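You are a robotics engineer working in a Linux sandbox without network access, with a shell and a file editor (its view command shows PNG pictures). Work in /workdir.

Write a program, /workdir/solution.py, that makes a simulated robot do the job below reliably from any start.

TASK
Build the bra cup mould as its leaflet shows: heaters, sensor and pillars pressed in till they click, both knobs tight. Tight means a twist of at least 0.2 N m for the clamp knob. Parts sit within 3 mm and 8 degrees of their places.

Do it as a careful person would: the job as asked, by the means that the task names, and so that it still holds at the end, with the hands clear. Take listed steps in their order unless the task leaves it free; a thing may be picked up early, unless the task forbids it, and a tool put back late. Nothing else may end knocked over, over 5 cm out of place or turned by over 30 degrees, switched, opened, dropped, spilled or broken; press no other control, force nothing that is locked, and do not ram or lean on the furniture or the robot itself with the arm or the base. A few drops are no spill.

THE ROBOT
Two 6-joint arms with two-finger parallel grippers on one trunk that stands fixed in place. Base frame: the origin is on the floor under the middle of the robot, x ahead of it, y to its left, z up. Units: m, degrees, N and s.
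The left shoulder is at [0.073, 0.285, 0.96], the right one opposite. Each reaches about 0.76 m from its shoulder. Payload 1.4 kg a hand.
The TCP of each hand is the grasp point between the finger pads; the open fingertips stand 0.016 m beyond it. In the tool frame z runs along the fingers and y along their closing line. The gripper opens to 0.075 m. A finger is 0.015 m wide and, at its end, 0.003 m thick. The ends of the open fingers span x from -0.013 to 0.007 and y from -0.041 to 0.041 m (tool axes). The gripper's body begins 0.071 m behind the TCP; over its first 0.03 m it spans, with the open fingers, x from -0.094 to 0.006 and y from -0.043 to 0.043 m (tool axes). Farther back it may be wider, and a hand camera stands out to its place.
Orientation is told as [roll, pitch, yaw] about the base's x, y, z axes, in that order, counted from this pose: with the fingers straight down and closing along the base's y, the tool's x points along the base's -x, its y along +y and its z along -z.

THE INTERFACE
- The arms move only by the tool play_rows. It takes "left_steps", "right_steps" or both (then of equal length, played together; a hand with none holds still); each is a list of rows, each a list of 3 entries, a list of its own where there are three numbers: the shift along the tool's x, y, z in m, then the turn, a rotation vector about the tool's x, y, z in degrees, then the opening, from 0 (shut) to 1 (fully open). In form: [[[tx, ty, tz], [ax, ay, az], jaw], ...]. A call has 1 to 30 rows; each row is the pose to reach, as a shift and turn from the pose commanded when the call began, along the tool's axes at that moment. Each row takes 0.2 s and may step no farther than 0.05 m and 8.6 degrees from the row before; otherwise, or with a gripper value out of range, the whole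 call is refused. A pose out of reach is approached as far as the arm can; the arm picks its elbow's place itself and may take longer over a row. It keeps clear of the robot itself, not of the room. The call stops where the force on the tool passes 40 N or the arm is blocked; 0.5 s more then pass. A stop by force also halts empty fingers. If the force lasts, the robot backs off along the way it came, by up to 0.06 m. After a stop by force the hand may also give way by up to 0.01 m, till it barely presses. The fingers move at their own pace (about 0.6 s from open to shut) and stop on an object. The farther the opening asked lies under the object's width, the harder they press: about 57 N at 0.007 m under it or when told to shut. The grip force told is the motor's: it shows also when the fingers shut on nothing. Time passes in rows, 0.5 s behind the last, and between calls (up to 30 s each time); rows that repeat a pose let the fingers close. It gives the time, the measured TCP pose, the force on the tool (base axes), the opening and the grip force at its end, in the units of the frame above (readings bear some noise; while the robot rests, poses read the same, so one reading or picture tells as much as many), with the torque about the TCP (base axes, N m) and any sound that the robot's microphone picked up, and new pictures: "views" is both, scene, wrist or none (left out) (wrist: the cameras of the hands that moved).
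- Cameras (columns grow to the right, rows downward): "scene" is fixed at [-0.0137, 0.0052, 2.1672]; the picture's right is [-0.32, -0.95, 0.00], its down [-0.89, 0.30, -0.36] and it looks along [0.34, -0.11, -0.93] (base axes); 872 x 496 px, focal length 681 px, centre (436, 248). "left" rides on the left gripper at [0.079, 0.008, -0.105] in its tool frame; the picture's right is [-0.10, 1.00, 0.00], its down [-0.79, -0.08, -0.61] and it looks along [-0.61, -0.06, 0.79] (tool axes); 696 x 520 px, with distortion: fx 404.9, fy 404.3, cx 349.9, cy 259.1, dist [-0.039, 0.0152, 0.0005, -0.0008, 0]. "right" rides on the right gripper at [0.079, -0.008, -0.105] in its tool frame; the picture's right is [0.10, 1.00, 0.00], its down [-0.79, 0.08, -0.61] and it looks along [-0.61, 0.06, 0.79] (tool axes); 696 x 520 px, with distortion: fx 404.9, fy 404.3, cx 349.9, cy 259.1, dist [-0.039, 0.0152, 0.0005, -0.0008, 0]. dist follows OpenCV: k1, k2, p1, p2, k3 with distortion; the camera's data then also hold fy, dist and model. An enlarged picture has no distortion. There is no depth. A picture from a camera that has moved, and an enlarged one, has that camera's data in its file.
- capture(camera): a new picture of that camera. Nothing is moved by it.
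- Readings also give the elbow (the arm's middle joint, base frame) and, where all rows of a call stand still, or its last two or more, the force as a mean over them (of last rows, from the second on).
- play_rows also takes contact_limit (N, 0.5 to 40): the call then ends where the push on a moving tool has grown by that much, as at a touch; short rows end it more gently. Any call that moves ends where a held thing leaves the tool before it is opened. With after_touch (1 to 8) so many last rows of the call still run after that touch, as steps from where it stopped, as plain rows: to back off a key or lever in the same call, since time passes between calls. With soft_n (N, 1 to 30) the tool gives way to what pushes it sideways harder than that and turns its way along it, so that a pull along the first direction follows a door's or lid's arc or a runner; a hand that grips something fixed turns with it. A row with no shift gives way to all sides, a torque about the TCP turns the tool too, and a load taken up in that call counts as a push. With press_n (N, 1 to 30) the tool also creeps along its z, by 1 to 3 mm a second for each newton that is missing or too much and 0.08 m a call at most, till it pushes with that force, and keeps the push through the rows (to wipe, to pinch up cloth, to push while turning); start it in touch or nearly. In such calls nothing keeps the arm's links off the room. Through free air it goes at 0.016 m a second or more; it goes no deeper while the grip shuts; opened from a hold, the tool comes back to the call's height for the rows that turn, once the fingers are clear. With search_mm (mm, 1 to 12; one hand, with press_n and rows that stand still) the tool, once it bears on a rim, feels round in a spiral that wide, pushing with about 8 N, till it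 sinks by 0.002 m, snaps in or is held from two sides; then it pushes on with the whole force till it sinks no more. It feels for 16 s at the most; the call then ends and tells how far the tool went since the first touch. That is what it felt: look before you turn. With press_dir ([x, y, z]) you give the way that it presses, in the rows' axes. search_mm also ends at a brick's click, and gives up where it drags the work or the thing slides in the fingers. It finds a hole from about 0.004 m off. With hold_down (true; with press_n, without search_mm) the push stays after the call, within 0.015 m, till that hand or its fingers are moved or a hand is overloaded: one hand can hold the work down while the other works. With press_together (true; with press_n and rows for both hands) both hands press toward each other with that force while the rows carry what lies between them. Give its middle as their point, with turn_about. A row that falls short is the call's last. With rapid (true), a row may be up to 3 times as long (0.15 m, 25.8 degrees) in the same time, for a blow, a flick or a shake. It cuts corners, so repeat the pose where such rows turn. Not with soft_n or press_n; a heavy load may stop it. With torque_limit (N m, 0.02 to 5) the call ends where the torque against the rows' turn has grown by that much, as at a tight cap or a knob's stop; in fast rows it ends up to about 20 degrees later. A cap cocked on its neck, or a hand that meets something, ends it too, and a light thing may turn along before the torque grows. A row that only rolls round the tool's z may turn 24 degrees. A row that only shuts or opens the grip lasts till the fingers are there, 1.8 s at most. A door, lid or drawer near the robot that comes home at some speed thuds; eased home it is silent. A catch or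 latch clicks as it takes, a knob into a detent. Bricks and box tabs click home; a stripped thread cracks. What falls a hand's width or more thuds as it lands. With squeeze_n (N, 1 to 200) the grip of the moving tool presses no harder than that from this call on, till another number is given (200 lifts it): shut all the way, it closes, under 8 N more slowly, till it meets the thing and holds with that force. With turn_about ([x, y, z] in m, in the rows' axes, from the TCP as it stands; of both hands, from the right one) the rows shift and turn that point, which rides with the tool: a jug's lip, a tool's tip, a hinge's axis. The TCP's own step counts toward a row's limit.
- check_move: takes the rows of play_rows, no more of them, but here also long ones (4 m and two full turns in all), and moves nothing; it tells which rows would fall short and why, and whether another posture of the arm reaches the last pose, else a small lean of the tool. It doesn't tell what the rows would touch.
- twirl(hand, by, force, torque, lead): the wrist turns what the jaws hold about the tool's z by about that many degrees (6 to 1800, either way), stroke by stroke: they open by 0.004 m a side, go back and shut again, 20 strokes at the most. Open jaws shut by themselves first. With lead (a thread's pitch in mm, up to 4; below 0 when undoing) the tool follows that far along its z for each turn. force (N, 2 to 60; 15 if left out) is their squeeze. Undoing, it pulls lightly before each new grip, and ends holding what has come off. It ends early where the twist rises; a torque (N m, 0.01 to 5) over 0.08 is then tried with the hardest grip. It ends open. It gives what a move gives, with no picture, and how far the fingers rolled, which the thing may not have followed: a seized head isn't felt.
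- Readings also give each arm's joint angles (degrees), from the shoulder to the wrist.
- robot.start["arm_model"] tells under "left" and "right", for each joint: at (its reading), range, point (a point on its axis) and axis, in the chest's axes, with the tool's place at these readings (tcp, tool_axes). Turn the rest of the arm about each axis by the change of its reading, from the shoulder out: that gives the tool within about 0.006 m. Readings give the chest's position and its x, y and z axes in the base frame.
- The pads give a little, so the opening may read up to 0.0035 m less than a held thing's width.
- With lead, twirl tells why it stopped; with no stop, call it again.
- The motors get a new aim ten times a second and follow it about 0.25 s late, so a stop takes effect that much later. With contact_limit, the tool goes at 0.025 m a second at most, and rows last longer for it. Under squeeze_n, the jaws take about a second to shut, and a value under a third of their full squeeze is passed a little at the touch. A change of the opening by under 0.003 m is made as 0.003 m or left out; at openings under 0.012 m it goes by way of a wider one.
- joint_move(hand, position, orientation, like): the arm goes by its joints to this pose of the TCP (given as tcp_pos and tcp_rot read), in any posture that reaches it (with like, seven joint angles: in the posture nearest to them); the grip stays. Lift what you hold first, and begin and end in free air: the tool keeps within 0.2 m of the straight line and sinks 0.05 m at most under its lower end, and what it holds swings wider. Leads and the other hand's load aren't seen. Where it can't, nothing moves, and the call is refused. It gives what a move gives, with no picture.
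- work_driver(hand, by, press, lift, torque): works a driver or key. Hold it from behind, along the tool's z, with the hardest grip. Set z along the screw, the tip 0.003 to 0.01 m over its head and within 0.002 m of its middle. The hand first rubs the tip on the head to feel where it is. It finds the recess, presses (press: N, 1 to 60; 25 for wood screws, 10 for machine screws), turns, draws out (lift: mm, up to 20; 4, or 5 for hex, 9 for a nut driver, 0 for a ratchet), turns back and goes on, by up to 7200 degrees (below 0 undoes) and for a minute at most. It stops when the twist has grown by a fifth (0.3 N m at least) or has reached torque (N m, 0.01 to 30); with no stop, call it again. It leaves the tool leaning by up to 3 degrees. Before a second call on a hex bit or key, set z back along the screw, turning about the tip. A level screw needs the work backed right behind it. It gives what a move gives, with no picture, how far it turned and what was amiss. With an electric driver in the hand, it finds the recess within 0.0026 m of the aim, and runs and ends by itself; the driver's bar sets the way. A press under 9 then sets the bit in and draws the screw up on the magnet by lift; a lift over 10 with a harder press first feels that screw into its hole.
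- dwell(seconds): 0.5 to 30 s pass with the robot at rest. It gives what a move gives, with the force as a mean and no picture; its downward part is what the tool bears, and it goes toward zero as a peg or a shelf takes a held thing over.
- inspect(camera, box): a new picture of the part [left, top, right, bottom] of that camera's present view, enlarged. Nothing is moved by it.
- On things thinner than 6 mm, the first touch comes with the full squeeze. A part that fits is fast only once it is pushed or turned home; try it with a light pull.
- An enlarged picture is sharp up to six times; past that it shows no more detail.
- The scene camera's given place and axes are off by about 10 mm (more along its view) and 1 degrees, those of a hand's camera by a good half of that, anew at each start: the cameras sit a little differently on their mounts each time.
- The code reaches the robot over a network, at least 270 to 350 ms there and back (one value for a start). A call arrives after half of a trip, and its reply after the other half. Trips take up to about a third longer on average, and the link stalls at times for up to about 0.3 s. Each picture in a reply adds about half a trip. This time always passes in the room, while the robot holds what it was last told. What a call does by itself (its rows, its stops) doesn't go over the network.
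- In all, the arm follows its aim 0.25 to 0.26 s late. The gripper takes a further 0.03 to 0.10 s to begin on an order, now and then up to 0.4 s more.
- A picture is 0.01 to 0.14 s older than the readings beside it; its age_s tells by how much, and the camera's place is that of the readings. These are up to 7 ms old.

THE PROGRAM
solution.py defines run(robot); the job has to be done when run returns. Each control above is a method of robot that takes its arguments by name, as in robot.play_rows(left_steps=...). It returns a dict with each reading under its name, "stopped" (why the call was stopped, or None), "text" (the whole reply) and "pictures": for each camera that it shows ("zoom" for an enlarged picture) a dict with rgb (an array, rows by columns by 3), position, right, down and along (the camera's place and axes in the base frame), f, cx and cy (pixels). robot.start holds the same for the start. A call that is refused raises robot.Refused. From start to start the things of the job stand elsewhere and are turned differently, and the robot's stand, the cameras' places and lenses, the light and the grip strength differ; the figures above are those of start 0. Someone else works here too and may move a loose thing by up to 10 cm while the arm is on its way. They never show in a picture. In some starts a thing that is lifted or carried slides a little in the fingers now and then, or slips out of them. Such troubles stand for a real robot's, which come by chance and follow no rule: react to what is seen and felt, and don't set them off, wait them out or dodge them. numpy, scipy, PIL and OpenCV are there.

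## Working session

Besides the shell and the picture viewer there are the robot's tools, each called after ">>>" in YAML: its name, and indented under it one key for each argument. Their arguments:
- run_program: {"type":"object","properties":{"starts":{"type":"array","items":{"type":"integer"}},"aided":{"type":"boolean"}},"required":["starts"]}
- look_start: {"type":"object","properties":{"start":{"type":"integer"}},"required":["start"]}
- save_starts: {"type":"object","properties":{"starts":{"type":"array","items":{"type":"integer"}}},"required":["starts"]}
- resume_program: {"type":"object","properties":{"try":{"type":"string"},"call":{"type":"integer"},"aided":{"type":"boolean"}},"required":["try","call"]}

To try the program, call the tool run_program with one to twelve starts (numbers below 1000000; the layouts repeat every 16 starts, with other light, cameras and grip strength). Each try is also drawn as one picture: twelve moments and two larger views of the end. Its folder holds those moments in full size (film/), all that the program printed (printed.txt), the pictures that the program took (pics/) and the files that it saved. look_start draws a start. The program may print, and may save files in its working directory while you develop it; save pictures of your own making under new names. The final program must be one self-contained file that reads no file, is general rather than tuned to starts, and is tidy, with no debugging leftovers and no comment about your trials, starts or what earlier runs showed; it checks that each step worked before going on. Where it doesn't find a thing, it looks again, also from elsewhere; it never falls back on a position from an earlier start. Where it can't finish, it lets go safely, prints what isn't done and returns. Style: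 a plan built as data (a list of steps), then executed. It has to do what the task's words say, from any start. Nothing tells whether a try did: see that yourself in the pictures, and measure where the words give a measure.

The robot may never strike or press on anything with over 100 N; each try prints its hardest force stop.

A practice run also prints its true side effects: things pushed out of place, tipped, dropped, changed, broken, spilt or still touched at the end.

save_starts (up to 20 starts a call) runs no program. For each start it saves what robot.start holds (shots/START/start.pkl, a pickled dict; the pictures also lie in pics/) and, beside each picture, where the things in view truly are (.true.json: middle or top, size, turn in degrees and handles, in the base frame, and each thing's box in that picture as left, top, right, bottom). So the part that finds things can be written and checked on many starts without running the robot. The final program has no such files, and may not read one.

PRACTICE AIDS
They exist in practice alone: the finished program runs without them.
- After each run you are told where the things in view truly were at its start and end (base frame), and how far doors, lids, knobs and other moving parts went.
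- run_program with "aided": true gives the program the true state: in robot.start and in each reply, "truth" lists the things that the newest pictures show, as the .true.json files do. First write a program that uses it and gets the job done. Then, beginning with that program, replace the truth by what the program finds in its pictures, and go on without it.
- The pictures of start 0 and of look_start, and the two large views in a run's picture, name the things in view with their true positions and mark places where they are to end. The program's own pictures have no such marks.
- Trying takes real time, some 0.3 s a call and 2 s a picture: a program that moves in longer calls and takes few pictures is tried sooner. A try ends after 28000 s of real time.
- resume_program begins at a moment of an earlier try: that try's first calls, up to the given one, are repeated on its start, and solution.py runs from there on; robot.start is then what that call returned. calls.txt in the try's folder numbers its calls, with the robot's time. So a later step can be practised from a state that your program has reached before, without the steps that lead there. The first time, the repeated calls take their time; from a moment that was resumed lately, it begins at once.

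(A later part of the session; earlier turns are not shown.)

```bash
cd /workdir; cat dev/src/20_picture.py
```

```text
# ------------------------------------------------------------------ pictures and outline fitting

EDGE = 0.012


def given_place(data):
    """The camera's pose as the robot tells it."""
    axes = np.stack([data["right"], data["down"], data["along"]], 1)
    return pose(data["position"], Rotation.from_matrix(axes).as_matrix())


class Picture:
    """A pinhole picture, the pose of its camera in the world and the tone in which that shows the table."""

    def __init__(self, rgb, f, centre, place, table_tone=None):
        self.rgb, self.f, self.centre, self.place, self.table_tone = rgb, f, np.array(centre, float), place, table_tone
        self.screen = Solids()
        self.clear = np.pad(np.ones(np.subtract(rgb.shape[:2], 8), np.uint8), 4)

    @classmethod
    def of(cls, data, place, table_tone):
        rgb, f = np.ascontiguousarray(data["rgb"]), data["f"]
        cx, cy = data["cx"] - 0.5, data["cy"] - 0.5
        if np.any(data.get("dist", 0)):
            lens = np.array([[f, 0, cx], [0, data.get("fy", f), cy], [0, 0, 1]])
            pinhole = np.array([[f, 0, cx], [0, f, cy], [0, 0, 1]])
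            maps = cv2.initUndistortRectifyMap(lens, np.array(data["dist"], float), None, pinhole,
                                               rgb.shape[1::-1], cv2.CV_32FC1)
            rgb = cv2.remap(rgb, *maps, cv2.INTER_CUBIC, borderMode=cv2.BORDER_REPLICATE)
        return cls(rgb, f, (cx, cy), place, table_tone)

    def at(self, place):
        """This picture as taken from another place."""
        return Picture(self.rgb, self.f, self.centre, place, self.table_tone)

    @property
    @lru_cache(maxsize=5)
    def tone(self):
        return cv2.GaussianBlur(np.log(self.rgb.astype(np.float32) + 25), (0, 0), 0.8)

    @property
    def eye(self):
        return self.place[:3, 3]

    def project(self, points):
        local = (points - self.eye) @ self.place[:3, :3]
        return local[..., :2] / np.maximum(local[..., 2:], 1e-3) * self.f + self.centre

    def sees(self, pixels):
        u, v = pixels[..., 0], pixels[..., 1]
        return (u > 4) & (v > 4) & (u < self.clear.shape[1] - 5) & (v < self.clear.shape[0] - 5)

    def on_level(self, pixels, height):
        """Where the sight lines of these pixels cross a level plane."""
        slopes = (pixels - self.centre) / self.f
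        rays = np.concatenate([slopes, np.ones_like(slopes[..., :1])], -1) @ self.place[:3, :3].T
        return self.eye + rays * (height - self.eye[2]) / np.minimum(rays[..., 2:], -1e-3)

    def pixel_size(self, point):
        return max((point - self.eye) @ self.place[:3, 2], 0.7 * np.linalg.norm(point - self.eye)) / self.f

    def sample(self, image, pixels):
        """Values of an image of this picture's size at a 2-d array of pixels."""
        return cv2.remap(image, pixels.astype(np.float32), None, cv2.INTER_LINEAR,
                         borderMode=cv2.BORDER_REPLICATE)

    def edges(self, pixels, normals, signs, reach):
        """Offset along each normal of the best edge within reach, and its strength."""
        step = 0.5
        offsets = np.arange(-np.ceil(reach / step) - 2, np.ceil(reach / step) + 3) * step
        line = pixels[:, None] + normals[:, None] * offsets[:, None]
        side = normals[:, None, ::-1] * [1.2, -1.2]
        tone = sum(self.sample(self.tone, line + k * side) for k in (-1, 0, 1)) / 3
        slope = (tone[:, 2:] - tone[:, :-2]) / (2 * step)
        strength = np.sqrt(np.mean(slope ** 2, 2))
        strength[slope.mean(2) * signs[:, None] < 0] *= 0.1
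        left, middle, right = strength[:, :-2], strength[:, 1:-1], strength[:, 2:]
        offsets = offsets[2:-2]
        merit = np.sqrt(middle) * np.exp(-0.5 * (offsets / reach) ** 2)
        best = np.arange(len(pixels)), (merit * ((middle >= left) & (middle >= right))).argmax(1)
        a, b, c = left[best], middle[best], right[best]
        fine = np.clip(0.5 * (a - c) / np.minimum(a - 2 * b + c, -1e-6), -0.5, 0.5)
        gaps = offsets[best[1]] + fine * step
        found = (pixels + normals * gaps[:, None])[:, None] + side * np.array([-2, -1, 0, 1, 2])[:, None]
        tone = self.sample(self.tone, found)
        ripple = np.sqrt(np.mean((tone[:, 2:] - tone[:, :-2]) ** 2, (1, 2))) / 2.4
        return gaps, np.maximum(b - 1.5 * ripple, 0) * ((b >= a) & (b >= c))

    def cover(self, solids):
        """Take the parts of the picture that lie behind these boxes out of sight."""
        self.screen += solids
        for T, half in zip(solids.poses, solids.halves):
            corners = apply(T, np.stack(grid(*[np.linspace(-h, h, 5) for h in half]), 1))
            corners = corners[(corners - self.eye) @ self.place[:3, 2] > 0.02]
            if len(corners):
                cv2.fillConvexPoly(self.clear, cv2.convexHull(self.project(corners).astype(np.int32)), 0)
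        return self

    @cached_property
    def open_view(self):
        """Where a small thing shows whole."""
        return cv2.erode(self.clear, disc(24))

    @cached_property
    def blue_things(self):
        """This picture with nothing in it but the shadows of its blue things, with the gaps in a coil closed."""
        excess = self.tone[..., 2] - self.tone[..., 0]
        blue = cv2.morphologyEx(np.clip((excess - np.median(excess) - 0.25) / 0.3, 0, 1), cv2.MORPH_CLOSE, disc(9))
        grey = cv2.pyrDown(220 - 150 * blue).astype(np.uint8)
        return Picture(np.dstack([grey] * 3), self.f / 2, self.centre / 2, self.place).cover(self.screen)

    @property
    @lru_cache(maxsize=3)
    def edge_ways(self):
        """For eight directions, how plainly an edge runs that way, from 0 to 100."""
        across, down = (cv2.Sobel(self.tone, -1, *order) / 8 for order in ((1, 0), (0, 1)))
        xx, xy, yy = (cv2.transform(a * b, np.full((1, 3), 1 / 3)) for a, b in ((across, across), (across, down), (down, down)))
        strength = 100 * np.clip(np.sqrt(xx + yy) / (3 * EDGE), 0, 1)
        ways = np.float32([(np.cos(k * np.pi / 8), np.sin(k * np.pi / 8)) for k in range(8)])
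        return [(strength * cv2.pow((s * s * xx - 2 * s * c * xy + c * c * yy) / (xx + yy + 1e-9), 8)).astype(np.uint8) for c, s in ways]


@lru_cache(maxsize=4)
def edge_maps(picture, slack):
    """For eight directions, how much more plainly than others an edge runs that way within some pixels."""
    maps = np.array([sum(cv2.dilate(way, disc(r)) for r in (slack // 2, slack)) // 2 for way in picture.edge_ways])
    return (maps.view(np.int8) - (maps.sum(0, np.int16) // 16).astype(np.int8)) * picture.clear.view(np.int8)


def disc(radius):
    return cv2.getStructuringElement(cv2.MORPH_ELLIPSE, (2 * radius + 1, 2 * radius + 1))


@dataclass
class Shape:
    """A body: solids that fill it and the lines that show in pictures.

    rings are (x, y, z, radius, sign, bevel) about the z axis, with sign 1 where they are darker inside.
    cones are (x, y, z0, radius0, z1, radius1) and show by their flanks. lines are pairs of points.
    Of a shadow only the outer edge shows.
    """
    solids: Solids
    rings: list = field(default_factory=list)
    cones: list = field(default_factory=list)
    lines: list = field(default_factory=list)
    shadow: bool = False

    def plus(self, other, at):
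        """This shape with another one standing at a point."""
        x, y, z = at
        return Shape(self.solids + other.solids.at(shift(*at)),
                     self.rings + [np.add(ring, (x, y, z, 0, 0, 0)) for ring in other.rings],
                     self.cones + [np.add(cone, (x, y, z, 0, z, 0)) for cone in other.cones],
                     self.lines + [np.add(line, at) for line in other.lines])

    def outline(self, T, eye, spacing):
        """Points, tangents and contrast signs of the lines at pose T, hidden ones too."""
        eye = apply(inverse(T), eye[None])[0]
        parts = []

        def add_line(a, b):
            count = min(max(int(np.linalg.norm(b - a) / spacing), 2), 40)
            along = (np.arange(count)[:, None] + 0.5) / count
            parts.append((a + (b - a) * along, np.tile(unit(b - a), (count, 1)), np.zeros(count)))

        for x, y, z, radius, sign, bevel in self.rings:
            count = min(max(int(2 * np.pi * radius / spacing), 12), 96)
            angle = np.arange(count)[:, None] * 2 * np.pi / count
            out = np.cos(angle) * X + np.sin(angle) * Y
            if self.shadow:
                out = out[(out @ (eye - [x, y, z]) > radius) != ((eye[2] > z) == (z > self.solids.poses[0, 2, 3]))]
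            aside = np.abs(out @ (eye - [x, y, z]) - radius)[:, None]
            share = aside / (aside + abs(eye[2] - z) + 1e-9)
            parts.append(([x, y, z] + (radius - share * abs(bevel)) * out - (1 - share) * bevel * Z, np.cross(Z, out),
                          np.full(len(out), sign * np.sign(eye[2] - z))))
        for x, y, z0, r0, z1, r1 in self.cones:
            cosine = (r0 + (eye[2] - z0) * (r1 - r0) / (z1 - z0)) / max(np.hypot(eye[0] - x, eye[1] - y), 1e-6)
            if abs(cosine) < 0.9:
                for sense in (-1, 1):
                    angle = np.arctan2(eye[1] - y, eye[0] - x) + sense * np.arccos(cosine)
                    out = np.array([np.cos(angle), np.sin(angle), 0])
                    add_line([x, y, z0] + r0 * out, [x, y, z1] + r1 * out)
        for a, b in self.lines:
            add_line(np.array(a, float), np.array(b, float))
        points, tangents, signs = (np.concatenate(column) for column in zip(*parts))
        return apply(T, points), tangents @ T[:3, :3].T, signs

    def trace(self, picture, T, others=None):
        """The visible outline at pose T: world points, pixels, normals and signs."""
        points, tangents, signs = self.outline(T, picture.eye, 3 * picture.pixel_size(T[:3, 3]))
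        pixels = picture.project(points)
        run = picture.project(points + 0.1 * MM * tangents) - pixels
        normals = unit(run)[:, ::-1] * [-1, 1]
        seen = picture.sees(pixels) & (np.hypot(*run.T) * ((points - picture.eye) @ picture.place[:3, 2]) > 0.032 * MM * picture.f)
        seen[seen] = ~self.solids.at(T).hide(points[seen], picture.eye)
        seen[seen] = ~(picture.screen + (others or Solids())).hide(points[seen], picture.eye, -0.9 * MM)
        return points[seen], pixels[seen], normals[seen], signs[seen]


@dataclass
class Fit:
    """A fitted pose, the share of the visible outline that lies on edges, and its size.

    colour is the share of a part's painted patch that shows its colour, where enough of that is in view.
    """
    pose: np.ndarray
    support: float
    count: int
    colour: float = np.nan

    @property
    def good(self):
        return self.support > 0.55 and self.count > 20

    @property
    def merit(self):
        return self.support ** 2 * self.count ** 0.25


def freedom(shifts, turns, axes=np.eye(3)):
    """Twists by which a pose may be expected to be off, along and about these axes."""
    twists = np.zeros((6, 6))
    twists[:3, :3], twists[3:, 3:] = axes * np.multiply(shifts, MM), axes * np.multiply(turns, DEG)
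    return twists


def fit_outline(pictures, shape, start, twists, reach, others=None, play=0.0):
    """Move a shape along the twists till its outline lies on the pictures' edges; each picture may be off by its play."""
    slides = np.eye(6 + 2 * len(pictures))[6:].reshape(len(pictures), 2, -1)
    twists = np.pad(twists, ((0, 0), (0, 2 * len(pictures))))
    amounts, T, found = np.zeros(twists.shape[1]), start, Fit(start, 0.0, 0)
    for share in (1.0, 0.6, 0.3, 0.1, 0.0):
        rows, gaps, strengths, widths, bearings = [], [], [], [], []
        for picture, slide, slack in zip(pictures, slides, np.broadcast_to(play, len(pictures))):
            points, pixels, normals, signs = shape.trace(picture, T, others)
            if len(points) < 4:
                continue
            pixel = picture.pixel_size(T[:3, 3])
            width, slide = max(2.0, share * reach / pixel), slide * slack / pixel
            gap, strength = picture.edges(pixels + slide @ amounts, normals, signs, width)
            local = (points - picture.eye) @ picture.place[:3, :3]
            pull = np.c_[normals, -np.sum(normals * local[:, :2], 1) / local[:, 2]] * picture.f / local[:, 2:]
            pull = pull @ picture.place[:3, :3].T
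            rows.append(np.c_[pull, np.cross(points - T[:3, 3], pull)] @ twists + normals @ slide)
            gaps.append(gap), strengths.append(strength), widths.append(np.full(len(gap), width))
            bearings.append(np.arctan2(normals[:, 1], normals[:, 0]) % np.pi // (np.pi / 6))
        if not rows:
            return found
        rows, gaps, strengths, widths, bearings = map(np.concatenate, (rows, gaps, strengths, widths, bearings))
        trust = np.clip(strengths / (3 * EDGE), 0, 1) ** 2
        step = np.zeros_like(amounts)
        for tightness in (1.0, 0.5, 0.3, 0.3):
            weight = trust / (1 + ((gaps - rows @ step) / (tightness * widths)) ** 2) ** 2 / (0.4 * widths) ** 2
            step = np.linalg.solve(rows.T * weight @ rows + np.eye(len(step)), rows.T * weight @ gaps - amounts)
        amounts = amounts + step
        T = moved(start, twists @ amounts)
        rarity = 1 / (np.sum(bearings[:, None] == bearings, 1) + 0.15 * len(gaps))
        found = Fit(T, np.average((strengths > 0.6 * EDGE) & (np.abs(gaps - rows @ step) < 1.0), weights=rarity), len(gaps))
    return found


def outline_scores(picture, shape, poses, offsets, slack):
    """How well a shape's outline meets the picture's edges, for each pose and each shift of it."""
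    pixel = picture.pixel_size(poses[0][:3, 3])
    maps = edge_maps(picture, int(np.clip(round(slack / pixel), 1, 10)))
    (rows, columns), axes = picture.clear.shape, picture.place[:3, :3]
    shifts = np.float32(offsets @ axes).T[:, :, None]
    scores = []
    for T in poses:
        points, tangents, _ = shape.outline(T, picture.eye, max(4 * pixel, 2 * slack))
        run = picture.project(points + 0.1 * MM * tangents) - picture.project(points)
        directions = np.round(np.arctan2(run[:, 1], run[:, 0]) / (np.pi / 8)).astype(np.int32) % 8
        x, y, z = np.float32((points - picture.eye) @ axes).T[:, None] + shifts
        scale = float(picture.f) / np.maximum(z, 0.01)
        u = np.clip(x * scale + float(picture.centre[0] + 0.5), 0, columns - 1).astype(np.int32)
        v = np.clip(y * scale + float(picture.centre[1] + 0.5), 0, rows - 1).astype(np.int32)
        at = v * columns + u
        scores.append(maps.take(at + directions * rows * columns).sum(1) / (picture.clear.take(at).sum(1) + 0.3 * len(points)))
    return np.array(scores) / 100


def search_outline(pictures, shape, poses, offsets, slack, count):
    """The few shifted poses at which a shape's outline best meets the pictures' edges."""
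    scores = sum(outline_scores(picture, shape, poses, offsets, slack) for picture in pictures)
    return [(scores[k].max(), shift(*offsets[scores[k].argmax()]) @ poses[k]) for k in np.argsort(-scores.max(1))[:count]]


def dark_holes(picture, height):
    """Middles (as complex numbers) and diameters of the round dark spots on a level plane."""
    grey = cv2.GaussianBlur(picture.rgb.max(2), (0, 0), 0.7)
    middles, sizes = [], []
    for level in np.geomspace(14, 130, 9):
        for contour in cv2.findContours((grey < level).astype(np.uint8), cv2.RETR_LIST, cv2.CHAIN_APPROX_NONE)[0]:
            if not 10 <= len(contour) <= 500 or cv2.contourArea(contour, True) > 0:
                continue
            rim = (picture.on_level(contour[:, 0].astype(float), height)[:, :2] / MM).astype(np.float32)
            (x, y), (short, long), _ = cv2.fitEllipse(rim)
            if 3 < short and long < min(40, 1.5 * short) and cv2.contourArea(rim) > 0.72 * short * long:
                middle = complex(x, y) * MM
                size = (short + long) / 2 * MM + picture.pixel_size(np.array([x * MM, y * MM, height]))
                twins = [k for k, m in enumerate(middles) if abs(m - middle) < 3 * MM]
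                if twins:
                    middles[twins[0]], sizes[twins[0]] = middle, size
                else:
                    middles.append(middle), sizes.append(size)
    return np.array(middles), np.array(sizes)


def match_holes(picture, pattern, height, slack, near=None):
    """Find a pattern of (x, y, radius) holes: the pose, and the pixels of the matched holes."""
    seen, sizes = dark_holes(picture, height)
    if len(seen) < 4:
        return None, {}
    model = pattern[:, 0] + 1j * pattern[:, 1]
    alike = np.abs(np.log(sizes[:, None] / 2 / pattern[:, 2])) < 0.35
    spot, hole = np.nonzero(alike)
    a, b = np.triu_indices(len(spot), 1)
    a, b = a[hole[a] != hole[b]], b[hole[a] != hole[b]]
    turn = (seen[spot[a]] - seen[spot[b]]) / (model[hole[a]] - model[hole[b]])
    origin = seen[spot[a]] - turn * model[hole[a]]
    keep = np.abs(np.abs(turn) - 1) < slack
    if near is not None:
        keep &= (np.abs(origin - complex(*near[:2, 3])) < 0.09) & (np.abs(turn - complex(*near[:2, 0])) < 0.35)
    if not keep.any():
        return None, {}
    turn, origin = turn[keep], origin[keep]
    gaps = np.abs((turn[:, None] * model + origin[:, None])[:, None] - seen[:, None]) + ~alike
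    tolerance = 2 * MM + 0.05 * slack
    best = (np.maximum(0, 1 - (gaps.min(1) / tolerance) ** 2).sum(1) + 0.2 * turn.real).argmax()
    pixels = picture.project(np.c_[seen.real, seen.imag, np.full(len(seen), height)])
    matched = {k: pixels[gap.argmin()] for k, gap in enumerate(gaps[best].T) if gap.min() < tolerance}
    return shift(origin[best].real, origin[best].imag, height) @ rot("z", np.angle(turn[best])), matched
```

```bash
cd /workdir; ls shots | head -30; ls runs/050_start7 | head -30
```

```text
0
1
10
11
12
13
14
15
2
3
4
5
6
7
8
9
aim182.pkl
aim228.pkl
aim371.pkl
aim412.pkl
calls.txt
cp135.pkl
cp193.pkl
cp239.pkl
cp381.pkl
cp422.pkl
cp515.pkl
cp73.pkl
end149.pkl
end206.pkl
end252.pkl
end290.pkl
end394.pkl
end440.pkl
end515.pkl
film
film.png
log.txt
p100.pic
p102.pic
p105.pic
p109.pic
p11.pic
p111.pic
p113.pic
p115.pic
```

View /workdir/start0/pics/000_scene.png

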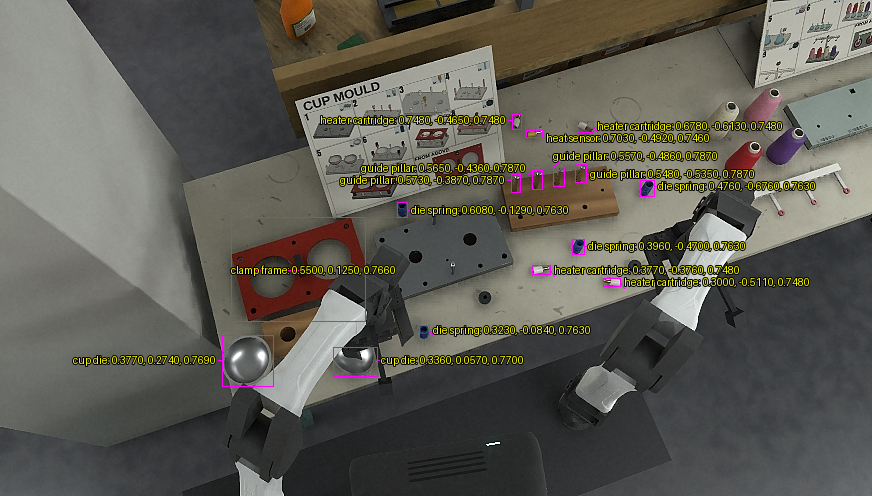

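```bash
cd /workdir; cat dev/src/70_planning.py dev/src/82_room.py
```

```text
# ------------------------------------------------------------------ choosing grasps

BACK = shift(z=-0.055)
HOVER = 0.022
LEG_COST = 2.5
NO_ZONE = np.zeros((0, 4))


def zone_gaps(solids, zone):
    """How far each ball of a zone is from some solids."""
    return solids.distance(zone[:, :3]) - zone[:, 3]


def within_reach(bench, spots):
    """Which spots of the table lie near an arm, and not behind the plate or the rack."""
    walls = sum((rack.solids for rack in bench.loose(RACK)), bench.mould.solids)
    eyes = [np.r_[arm.base[:2, 3], TABLE + 0.01] for arm in bench.arms]
    return np.any([(np.linalg.norm(spots - eye, axis=1) < 0.58) & ~walls.hide(spots + 0.01 * Z, eye) for eye in eyes], 0)


def table_places(bench, thing, rest, keep_off):
    """Bare spots of the table where a thing may rest in a certain way, the roomiest first."""
    kind, spots = thing.kind, bench.spots
    others, low = bench.solids([thing]), keep_off[keep_off[:, 2] - keep_off[:, 3] < TABLE + 0.06]
    flawed = (bench.bare <= 0) & ((thing.solids.distance(spots) > 0.025) | (kind is FRAME))
    gaps = np.min([others.distance(spots + 0.012 * Z, 0.1), others.distance(spots + 0.05 * Z, 0.1),
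                   cKDTree(low[:, :2]).query(spots[:, :2])[0] - 0.005,
                   cKDTree(spots[flawed & (bench.on_table(spots, 0.02) | kind.round)]).query(spots)[0] + 0.015], 0)
    middles = spots[bench.on_table(spots, 0.033) & ~flawed & within_reach(bench, spots) & (gaps > 0.02)]
    rolls = rest[1] == 90
    headings = np.arange(0, 360 if kind.round else 180, 30 if rolls else 360 if kind.round else 10) * DEG
    poses = shift(*middles.T)[:, None] @ rot("z", headings)
    hull = np.unique(np.round(apply(rest_pose(*rest), skin(kind.shape.solids, 0.03))[:, :2], 2), axis=0)
    room = gaps[cKDTree(spots).query(apply(poses, np.c_[hull, np.zeros(len(hull))]))[1]].min(2)
    room[room <= 0.012] = 0
    while room.size and room.max() > 0.012:
        best = np.minimum(room, 0.06).mean(1).argmax()
        for T, gap in zip(poses[best], room[best]):
            may_roll_off = rolls and not bench.on_table(apply(T, np.outer([-0.1, 0.1], Y))).all()
            if gap > 0.012:
                yield Place(T @ rest_pose(*rest), cost=2 * np.exp(-gap / 0.02) + 1.5 * may_roll_off + 4 * (kind is PILLAR))
        room[np.linalg.norm(middles - middles[best], axis=1) < 0.1 - 0.3 * kind.size] = 0


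def free_places(bench, thing, keep_off=NO_ZONE, hosts=()):
    """Places where a thing may be put down for a while: on the table, or in free holes."""
    kind = thing.kind
    rests = {kind.rests[0], nearest_rest(kind, thing.pose)} if kind.small else kind.rests[:1]
    places = [place for rest in rests for place in table_places(bench, thing, rest, keep_off)]
    for host in [*bench.loose(RACK), *bench.loose(DIE_RACK), *hosts]:
        if (host.kind, kind) in SEATS:
            places += [replace(seat, cost=0.8) for seat in bench.seats(host, kind)
                       if np.all(zone_gaps(kind.shape.solids.at(seat.pose), keep_off) > 5 * MM)]
    return places


def sunk_depth(thing):
    """How far a thing has to be lifted till it is free of what it may sit in."""
    return SEATS[thing.host.kind, thing.kind][2] * MM + 2 * MM if thing.host else 0.02 * (thing.kind is DIE)


def stations(tools, depth):
    """The tool's poses at a place, drawn back from it, and lifted off it."""
    return np.array([tools, tools @ BACK, raised(tools, depth + HOVER)])


def reach_costs(arm, tools, depths, least=3 * DEG):
    """What it costs an arm to work with its tool at these poses, whatever stands round them."""
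    costs = np.full(tools.shape[:-2], np.inf)
    tilt = np.arccos(np.clip(-tools[..., 2, 2], -1, 1))
    corners = np.c_[arm.given_mount[:3, 3], (0, 0.008, 0.012), (0, -0.008, 0.012), (-0.093, 0.02, -0.051), (-0.093, -0.02, -0.051)]
    hopeful = ((tilt < 63 * DEG) & (tools[..., 2, 3] + np.min(tools[..., 2, :3] @ corners, -1) > TABLE)
               & (np.linalg.norm(tools[..., :2, 3] - arm.base[:2, 3], axis=-1) < 0.76))
    depths = np.broadcast_to(depths, costs.shape)[hopeful]
    room = arm.room(arm.solve(stations(tools[hopeful], depths))).min(0)
    flat_view = np.maximum(0, (tools[hopeful] @ arm.mount)[:, 2, 2] + 0.5)
    costs[hopeful] = np.where(room > least, np.exp(-room / (8 * DEG)) + np.where(depths > 0, 1.0, 0.3)
                              * ((tilt[hopeful] / (45 * DEG)) ** 2 + flat_view), np.inf)
    return costs


def room_costs(bench, arm, thing, grasp, tools, depth, margin=1.5 * MM):
    """What it costs to work with the tool at these poses among all that stands there."""
    costs = reach_costs(arm, tools, depth, (3 if margin else 0.5) * DEG)
    balls = hand_balls(arm, grasp.opening)
    costs[np.min(tools[:, 2, :3] @ balls[:, :3].T - balls[:, 3], 1) + tools[:, 2, 3] < TABLE - 2.7 * MM + margin] = np.inf
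    hopeful = np.flatnonzero(np.isfinite(costs))
    if len(hopeful):
        tools = tools[hopeful]
        poses = np.r_[stations(tools, depth), [tools @ shift(z=-0.025), raised(tools, depth / 2 + 0.008)]]
        gaps = clearance(arm, arm.solve(poses.reshape(-1, 4, 4)), bench.obstacles(arm, [thing]), balls).reshape(len(poses), -1).min(0)
        costs[hopeful] += np.where(gaps > margin - 0.7 * MM, 2.5 * np.exp(-np.maximum(gaps, 0) / (3.5 * MM)), np.inf)
    return costs


def makeshift_grasps(bench, thing, count=5000):
    """A few grasps, drawn by chance, that just get hold of a small thing where it is awkward to reach."""
    kind, axis, lying = thing.kind, thing.pose[:3, 2], abs(thing.pose[2, 2]) < 0.5
    heading, tilt, roll = bench.chance.uniform([-180, 0, -32], [180, 60, 32], (count, 3)).T * DEG
    tools = tool_axes(heading, tilt, roll * lying)
    along, climbs = np.abs(tools[:, :3, 1] @ axis), np.abs(tools[:, 2, :3]).T
    widths = 2 * kind.radius * np.sqrt(1 - along ** 2) + kind.length * along
    openings = np.round(widths + bench.chance.choice([9 * MM, 14 * MM], count), 3)
    spots = np.where(along > 0.8, kind.length / 2, kind.middle) if lying else kind.length / 2 + np.sign(axis[2]) * (kind.length / 2 - 5 * MM)
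    points = thing.pose[:3, 3] + np.outer(spots * np.ones(count), axis)
    bites = np.minimum((points[:, 2] - TABLE - 6 * MM * climbs[0] - (openings / 2 + 3 * MM) * climbs[1] + 2 * MM * climbs[1]) / climbs[2], 6 * MM)
    tools = shift(*points.T) @ tools @ shift(-1 * MM, 0, bites - 16 * MM)
    fees = 1 + 3 * climbs[1] + 2 * along * np.sqrt(1 - along ** 2) - 100 * bites
    grasps = []
    for arm in bench.arms:
        costs = np.where((bites > 0) & (openings < FULL_OPENING), fees + reach_costs(arm, tools, 0.0), np.inf)
        hopeful = np.flatnonzero(np.isfinite(costs))
        for k in hopeful[np.argsort(costs[hopeful] + bench.chance.uniform(0, 1, len(hopeful)))][:200]:
            grasp = Grasp(inverse(thing.pose) @ tools[k], widths[k], openings[k], fees[k] + 1, firm=False)
            if len(grasps) < 12 and np.isfinite(room_costs(bench, arm, thing, grasp, tools[k, None], 0.0)[0]):
                grasps.append(grasp)
    return grasps


@dataclass
class Leg:
    """The first carry on a thing's way to one of some goals.

    stands tell the whole way: for each taking and each putting the arm, the grasp and the place.
    """
    thing: Thing
    goals: list
    stands: list
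    spin: np.ndarray
    cost: float

    def __post_init__(self):
        self.arm, self.grasp, self.place = self.stands[1]
        self.last = len(self.stands) == 2

    def zones(self):
        """For each stand, balls that fill the room which the hand and the thing need there."""
        for number, (arm, grasp, place) in enumerate(self.stands):
            balls = hand_balls(arm, grasp.opening)
            load = skin(self.thing.kind.shape.solids.at(place.pose)) if number else np.zeros((0, 3))
            yield np.vstack([np.c_[apply(T, balls[:, :3]), balls[:, 3]] for T in stations(place.tool(grasp), place.depth)]
                            + [np.c_[load, np.zeros(len(load))]])


def plan_leg(bench, thing, goals, stops=(), makeshifts=()):
    """The first leg of the cheapest way that takes a thing to one of the goals, perhaps by way of stops."""
    kind, grasps = thing.kind, [*thing.kind.grasps, *makeshifts]
    places = [Place(thing.pose, sunk_depth(thing)), *goals, *stops]
    poses, depths, fees = (np.array([getattr(place, name) for place in places]) for name in ("pose", "depth", "cost"))
    tools = poses[:, None, None] @ (kind.spins @ np.array([grasp.pose for grasp in grasps])[:, None])
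    ways = list(itertools.product(bench.arms, grasps))
    costs = np.array([np.concatenate([reach_costs(arm, *place) for arm in bench.arms]) for place in zip(tools, depths)])
    costs[np.ix_((np.abs(poses[:, 2, 2] - poses[0, 2, 2]) > 0.5) | (depths > 0), [not grasp.firm for _, grasp in ways])] = np.inf
    turns = np.linalg.norm(tools[..., :3, :3] - tools[:1, :, :1, :3, :3], axis=(3, 4))
    costs += np.tile(2 * turns * np.array([[not grasp.firm] for grasp in grasps]), (1, 2, 1))
    whims = np.random.default_rng(bench.setbacks).uniform(0, min(0.4 * bench.setbacks, 1.5), len(ways))
    way_fees = LEG_COST + np.array([grasp.cost for _, grasp in ways]) + whims
    is_goal = np.array([False] + [True] * len(goals) + [False] * len(stops))
    checked = set()
    for _ in range(600):
        best, ahead = costs.min(2), np.where(is_goal, 0.0, np.inf)
        for _ in range(4):
            arrival = best + (ahead + fees)[:, None]
            departure = best + arrival[1:].min(0) + way_fees
            ahead = np.where(is_goal, 0.0, departure.min(1))
        if not np.isfinite(ahead[0]):
            return None
        chain, at = [], 0
        while not is_goal[at] and len(chain) < 8:
            way = departure[at].argmin()
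            chain += [(at, way), (at := 1 + arrival[1:, way].argmin(), way)]
        if checked.issuperset(chain):
            log("plan", kind.name, round(ahead[0], 1), len(checked), " ".join(f"{at}{ways[w][0].side[0]}{w % len(grasps)}:{best[at, w]:.1f}" for at, w in chain))  # dev
            spins = [kind.spins[costs[link].argmin()] for link in chain]
            stands = [(*ways[way], places[at].spun(spin)) for (at, way), spin in zip(chain, spins)]
            return Leg(thing, goals, stands, spins[0], ahead[0])
        for at, way in set(chain) - checked:
            costs[at, way] = room_costs(bench, ways[way][0], thing, ways[way][1], tools[at, way % len(grasps)], depths[at])
            checked.add((at, way))
    return None


def cheapest(legs):
    return min(filter(None, legs), key=lambda leg: leg.cost, default=None)


def plan_carry(bench, things, goals):
    """The first leg that takes one of the things toward a goal: straight there, unless that is awkward."""
    leg = cheapest(plan_leg(bench, thing, goals) for thing in things if goals)
    if goals and (leg is None or leg.cost > 2 * LEG_COST + 1.5):
        hosts = [bench.mould] if goals[0].host is bench.mould and things[0].kind in SNAPS else []
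        stops = {thing: free_places(bench, thing, hosts=hosts) for thing in things}
        leg = cheapest(plan_leg(bench, thing, goals, stops[thing]) for thing in things)
        if leg is None:
            leg = cheapest(plan_leg(bench, thing, goals, stops[thing], makeshift_grasps(bench, thing))
                           for thing in things if thing.kind.small and not thing.host)
    return leg
# ------------------------------------------------------------------ making room


def move(bench, things, choices, keep_off=NO_ZONE, depth=0):
    """Take one of the things to a goal, by way of stops and making room where needed; give that thing.

    choices gives lists of goals, the best list first.
    """
    for _ in range(12):
        leg = next(filter(None, (plan_carry(bench, things, goals) for goals in choices())), None)
        if leg is None and depth < 3:
            leg = make_room(bench, things, choices, keep_off, depth)
        elif leg is None:
            break
        if leg:
            things = [leg.thing]
            if carry(bench, leg):
                return leg.thing
    raise Trouble(f"the {things[0].kind.name} does not get to its place")


def move_aside(bench, thing, keep_off=NO_ZONE, depth=0):
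    move(bench, [thing], lambda: [free_places(bench, thing, keep_off)], keep_off, depth)


def make_room(bench, things, choices, keep_off, depth):
    """Shift one thing that bars the way, a small one rather than a large one; where none does, give the leg."""
    parts = [thing for thing in bench.things if thing.kind in PARTS and not (thing.placed or thing.done)]
    small, racks = [part for part in parts if part.kind.small], bench.loose(RACK)
    for movable in (small, small + racks, parts + racks):
        legs = []
        for thing in things:
            with bench.supposing([other for other in movable if other not in (thing, thing.host)]):
                legs.append(plan_carry(bench, [thing], choices()[-1]))
        leg = cheapest(legs)
        if leg:
            break
    else:
        doubted = things[bench.setbacks % len(things)]
        doubted.lost = not doubted.host
        raise Trouble(f"no grasp takes a {things[0].kind.name} to its place")
    zones, others = list(leg.zones()), [other for other in movable if other not in (leg.thing, leg.thing.host)]
    keep_off = np.vstack([keep_off, *zones])
    for zone in zones:
        gaps = {other: zone_gaps(other.solids, zone).min() for other in others}
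        log("room", leg.thing.kind.name, {o.kind.name + str(k): round(g / MM) for k, (o, g) in enumerate(gaps.items()) if g < 6 * MM})  # dev
        if any(gaps.get(rack, 1.0) < 2 * MM for rack in racks):
            return shift_rack(bench, racks[0], zone, keep_off, depth)
        if min(gaps.values(), default=1.0) < 2 * MM:
            return move_aside(bench, min(gaps, key=gaps.get), keep_off, depth + 1)
    return leg


def dragged(T, point, way):
    """The pose in which the rack ends when a point of it is led along a way."""
    for step in [way / 8] * 8:
        lever = (point - T[:3, 3]) * [1, 1, 0]
        T = shift(*point + step) @ rot("z", np.cross(lever, step)[2] / (0.07 ** 2 + lever @ lever)) @ shift(*-point) @ T
        point = point + step
    return T


def shift_rack(bench, rack, zone, keep_off, depth):
    """Drag the rack out of a zone by one of its pillars, so little that it stays at its place."""
    small = [thing for thing in bench.things if thing.kind.small and not thing.host]
    fixed, hull = bench.solids([rack, *bench.guests(rack), *small]), skin(RACK.shape.solids, 0.012)
    least = min(fixed.distance(apply(rack.pose, hull)).min(), 4 * MM)
    options = []
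    for pillar in bench.guests(rack):
        for heading, length in itertools.product(np.arange(0, 360, 30) * DEG, (0.02, 0.032, 0.045, 0.06, 0.075)):
            way = length * np.array([np.cos(heading), np.sin(heading), 0])
            T = dragged(rack.pose, pillar.middle, way)
            off, sweep = difference(T, bench.rack_home), apply(between(rack.pose, T, 3), hull).reshape(-1, 3)
            if (pillar.kind is PILLAR and np.linalg.norm(off[:2]) < 0.038 and abs(off[5]) < 20 * DEG
                    and fixed.distance(sweep).min() >= least):
                gap = min(zone_gaps(RACK.shape.solids.at(T), zone).min(), 0.015)
                swept = [thing for thing in small if thing.solids.distance(sweep).min()
                         < min(6 * MM, thing.solids.distance(apply(rack.pose, hull)).min() - MM)]
                options.append((gap - 0.003 * len(swept) - 0.05 * length, gap, pillar, way, swept, sweep))
    for _, gap, pillar, way, swept, sweep in sorted(options, key=lambda option: -option[0])[:12]:
        with bench.supposing(set(bench.guests(rack)) - {pillar}):
            arrives = plan_leg(bench, pillar, [Place(raised(shift(*way) @ pillar.pose, 0.0))])
        leg = arrives and plan_leg(bench, pillar, [Place(pillar.pose)])
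        if leg and gap > zone_gaps(rack.solids, zone).min() + MM:
            log("drag", (way / MM).round(), "gap", round(gap / MM, 1), "swept", len(swept))  # dev
            for thing in swept:
                move_aside(bench, thing, np.r_[keep_off, np.c_[sweep, np.zeros(len(sweep))]], depth + 1)
            return drag(bench, leg, way)
    raise Trouble("the rack can not be shifted out of the way")


def drag(bench, leg, way):
    """Lead a pillar along a way while it stands in the rack, and look where the rack has got to."""
    leg = approach(bench, leg)
    arm, rack, start = leg.arm, leg.thing.host, leg.thing.middle
    seize(leg)
    rack.lost, tool = True, arm.tool
    try:
        poses = between(tool, shift(*way) @ tool, int(np.linalg.norm(way) / 0.004))
        arm.push(poses, 3, unit(way))
    finally:
        bench.set_pose(rack, dragged(rack.pose, start, (arm.tool - tool)[:3, 3] * [1, 1, 0]))
        release(arm, Place(inverse(rack.pose) @ leg.thing.pose, host=rack))
    bench.locate(rack)


def fetch_strays(bench):
    """Fetch the parts that no hand would get at any more once their turn has come."""
    built = []
    for kind in PARTS:
        built += [Thing(kind, seat.pose) for seat in bench.seats(bench.mould, kind)]
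        for thing in bench.loose(kind) if kind.small else ():
            with bench.supposing([other for other in bench.things if other.kind.small and other is not thing and not other.done], built):
                easy = (thing.host or any(np.isfinite(room_costs(bench, arm, thing, grasp, thing.pose @ kind.spins @ grasp.pose, 0.0, 5 * MM).min())
                                          for arm in bench.arms for grasp in kind.grasps) or len(makeshift_grasps(bench, thing)) > 10)
            if not easy:
                log("stray", kind.name, (thing.middle / MM).round())  # dev
                move_aside(bench, thing)
```

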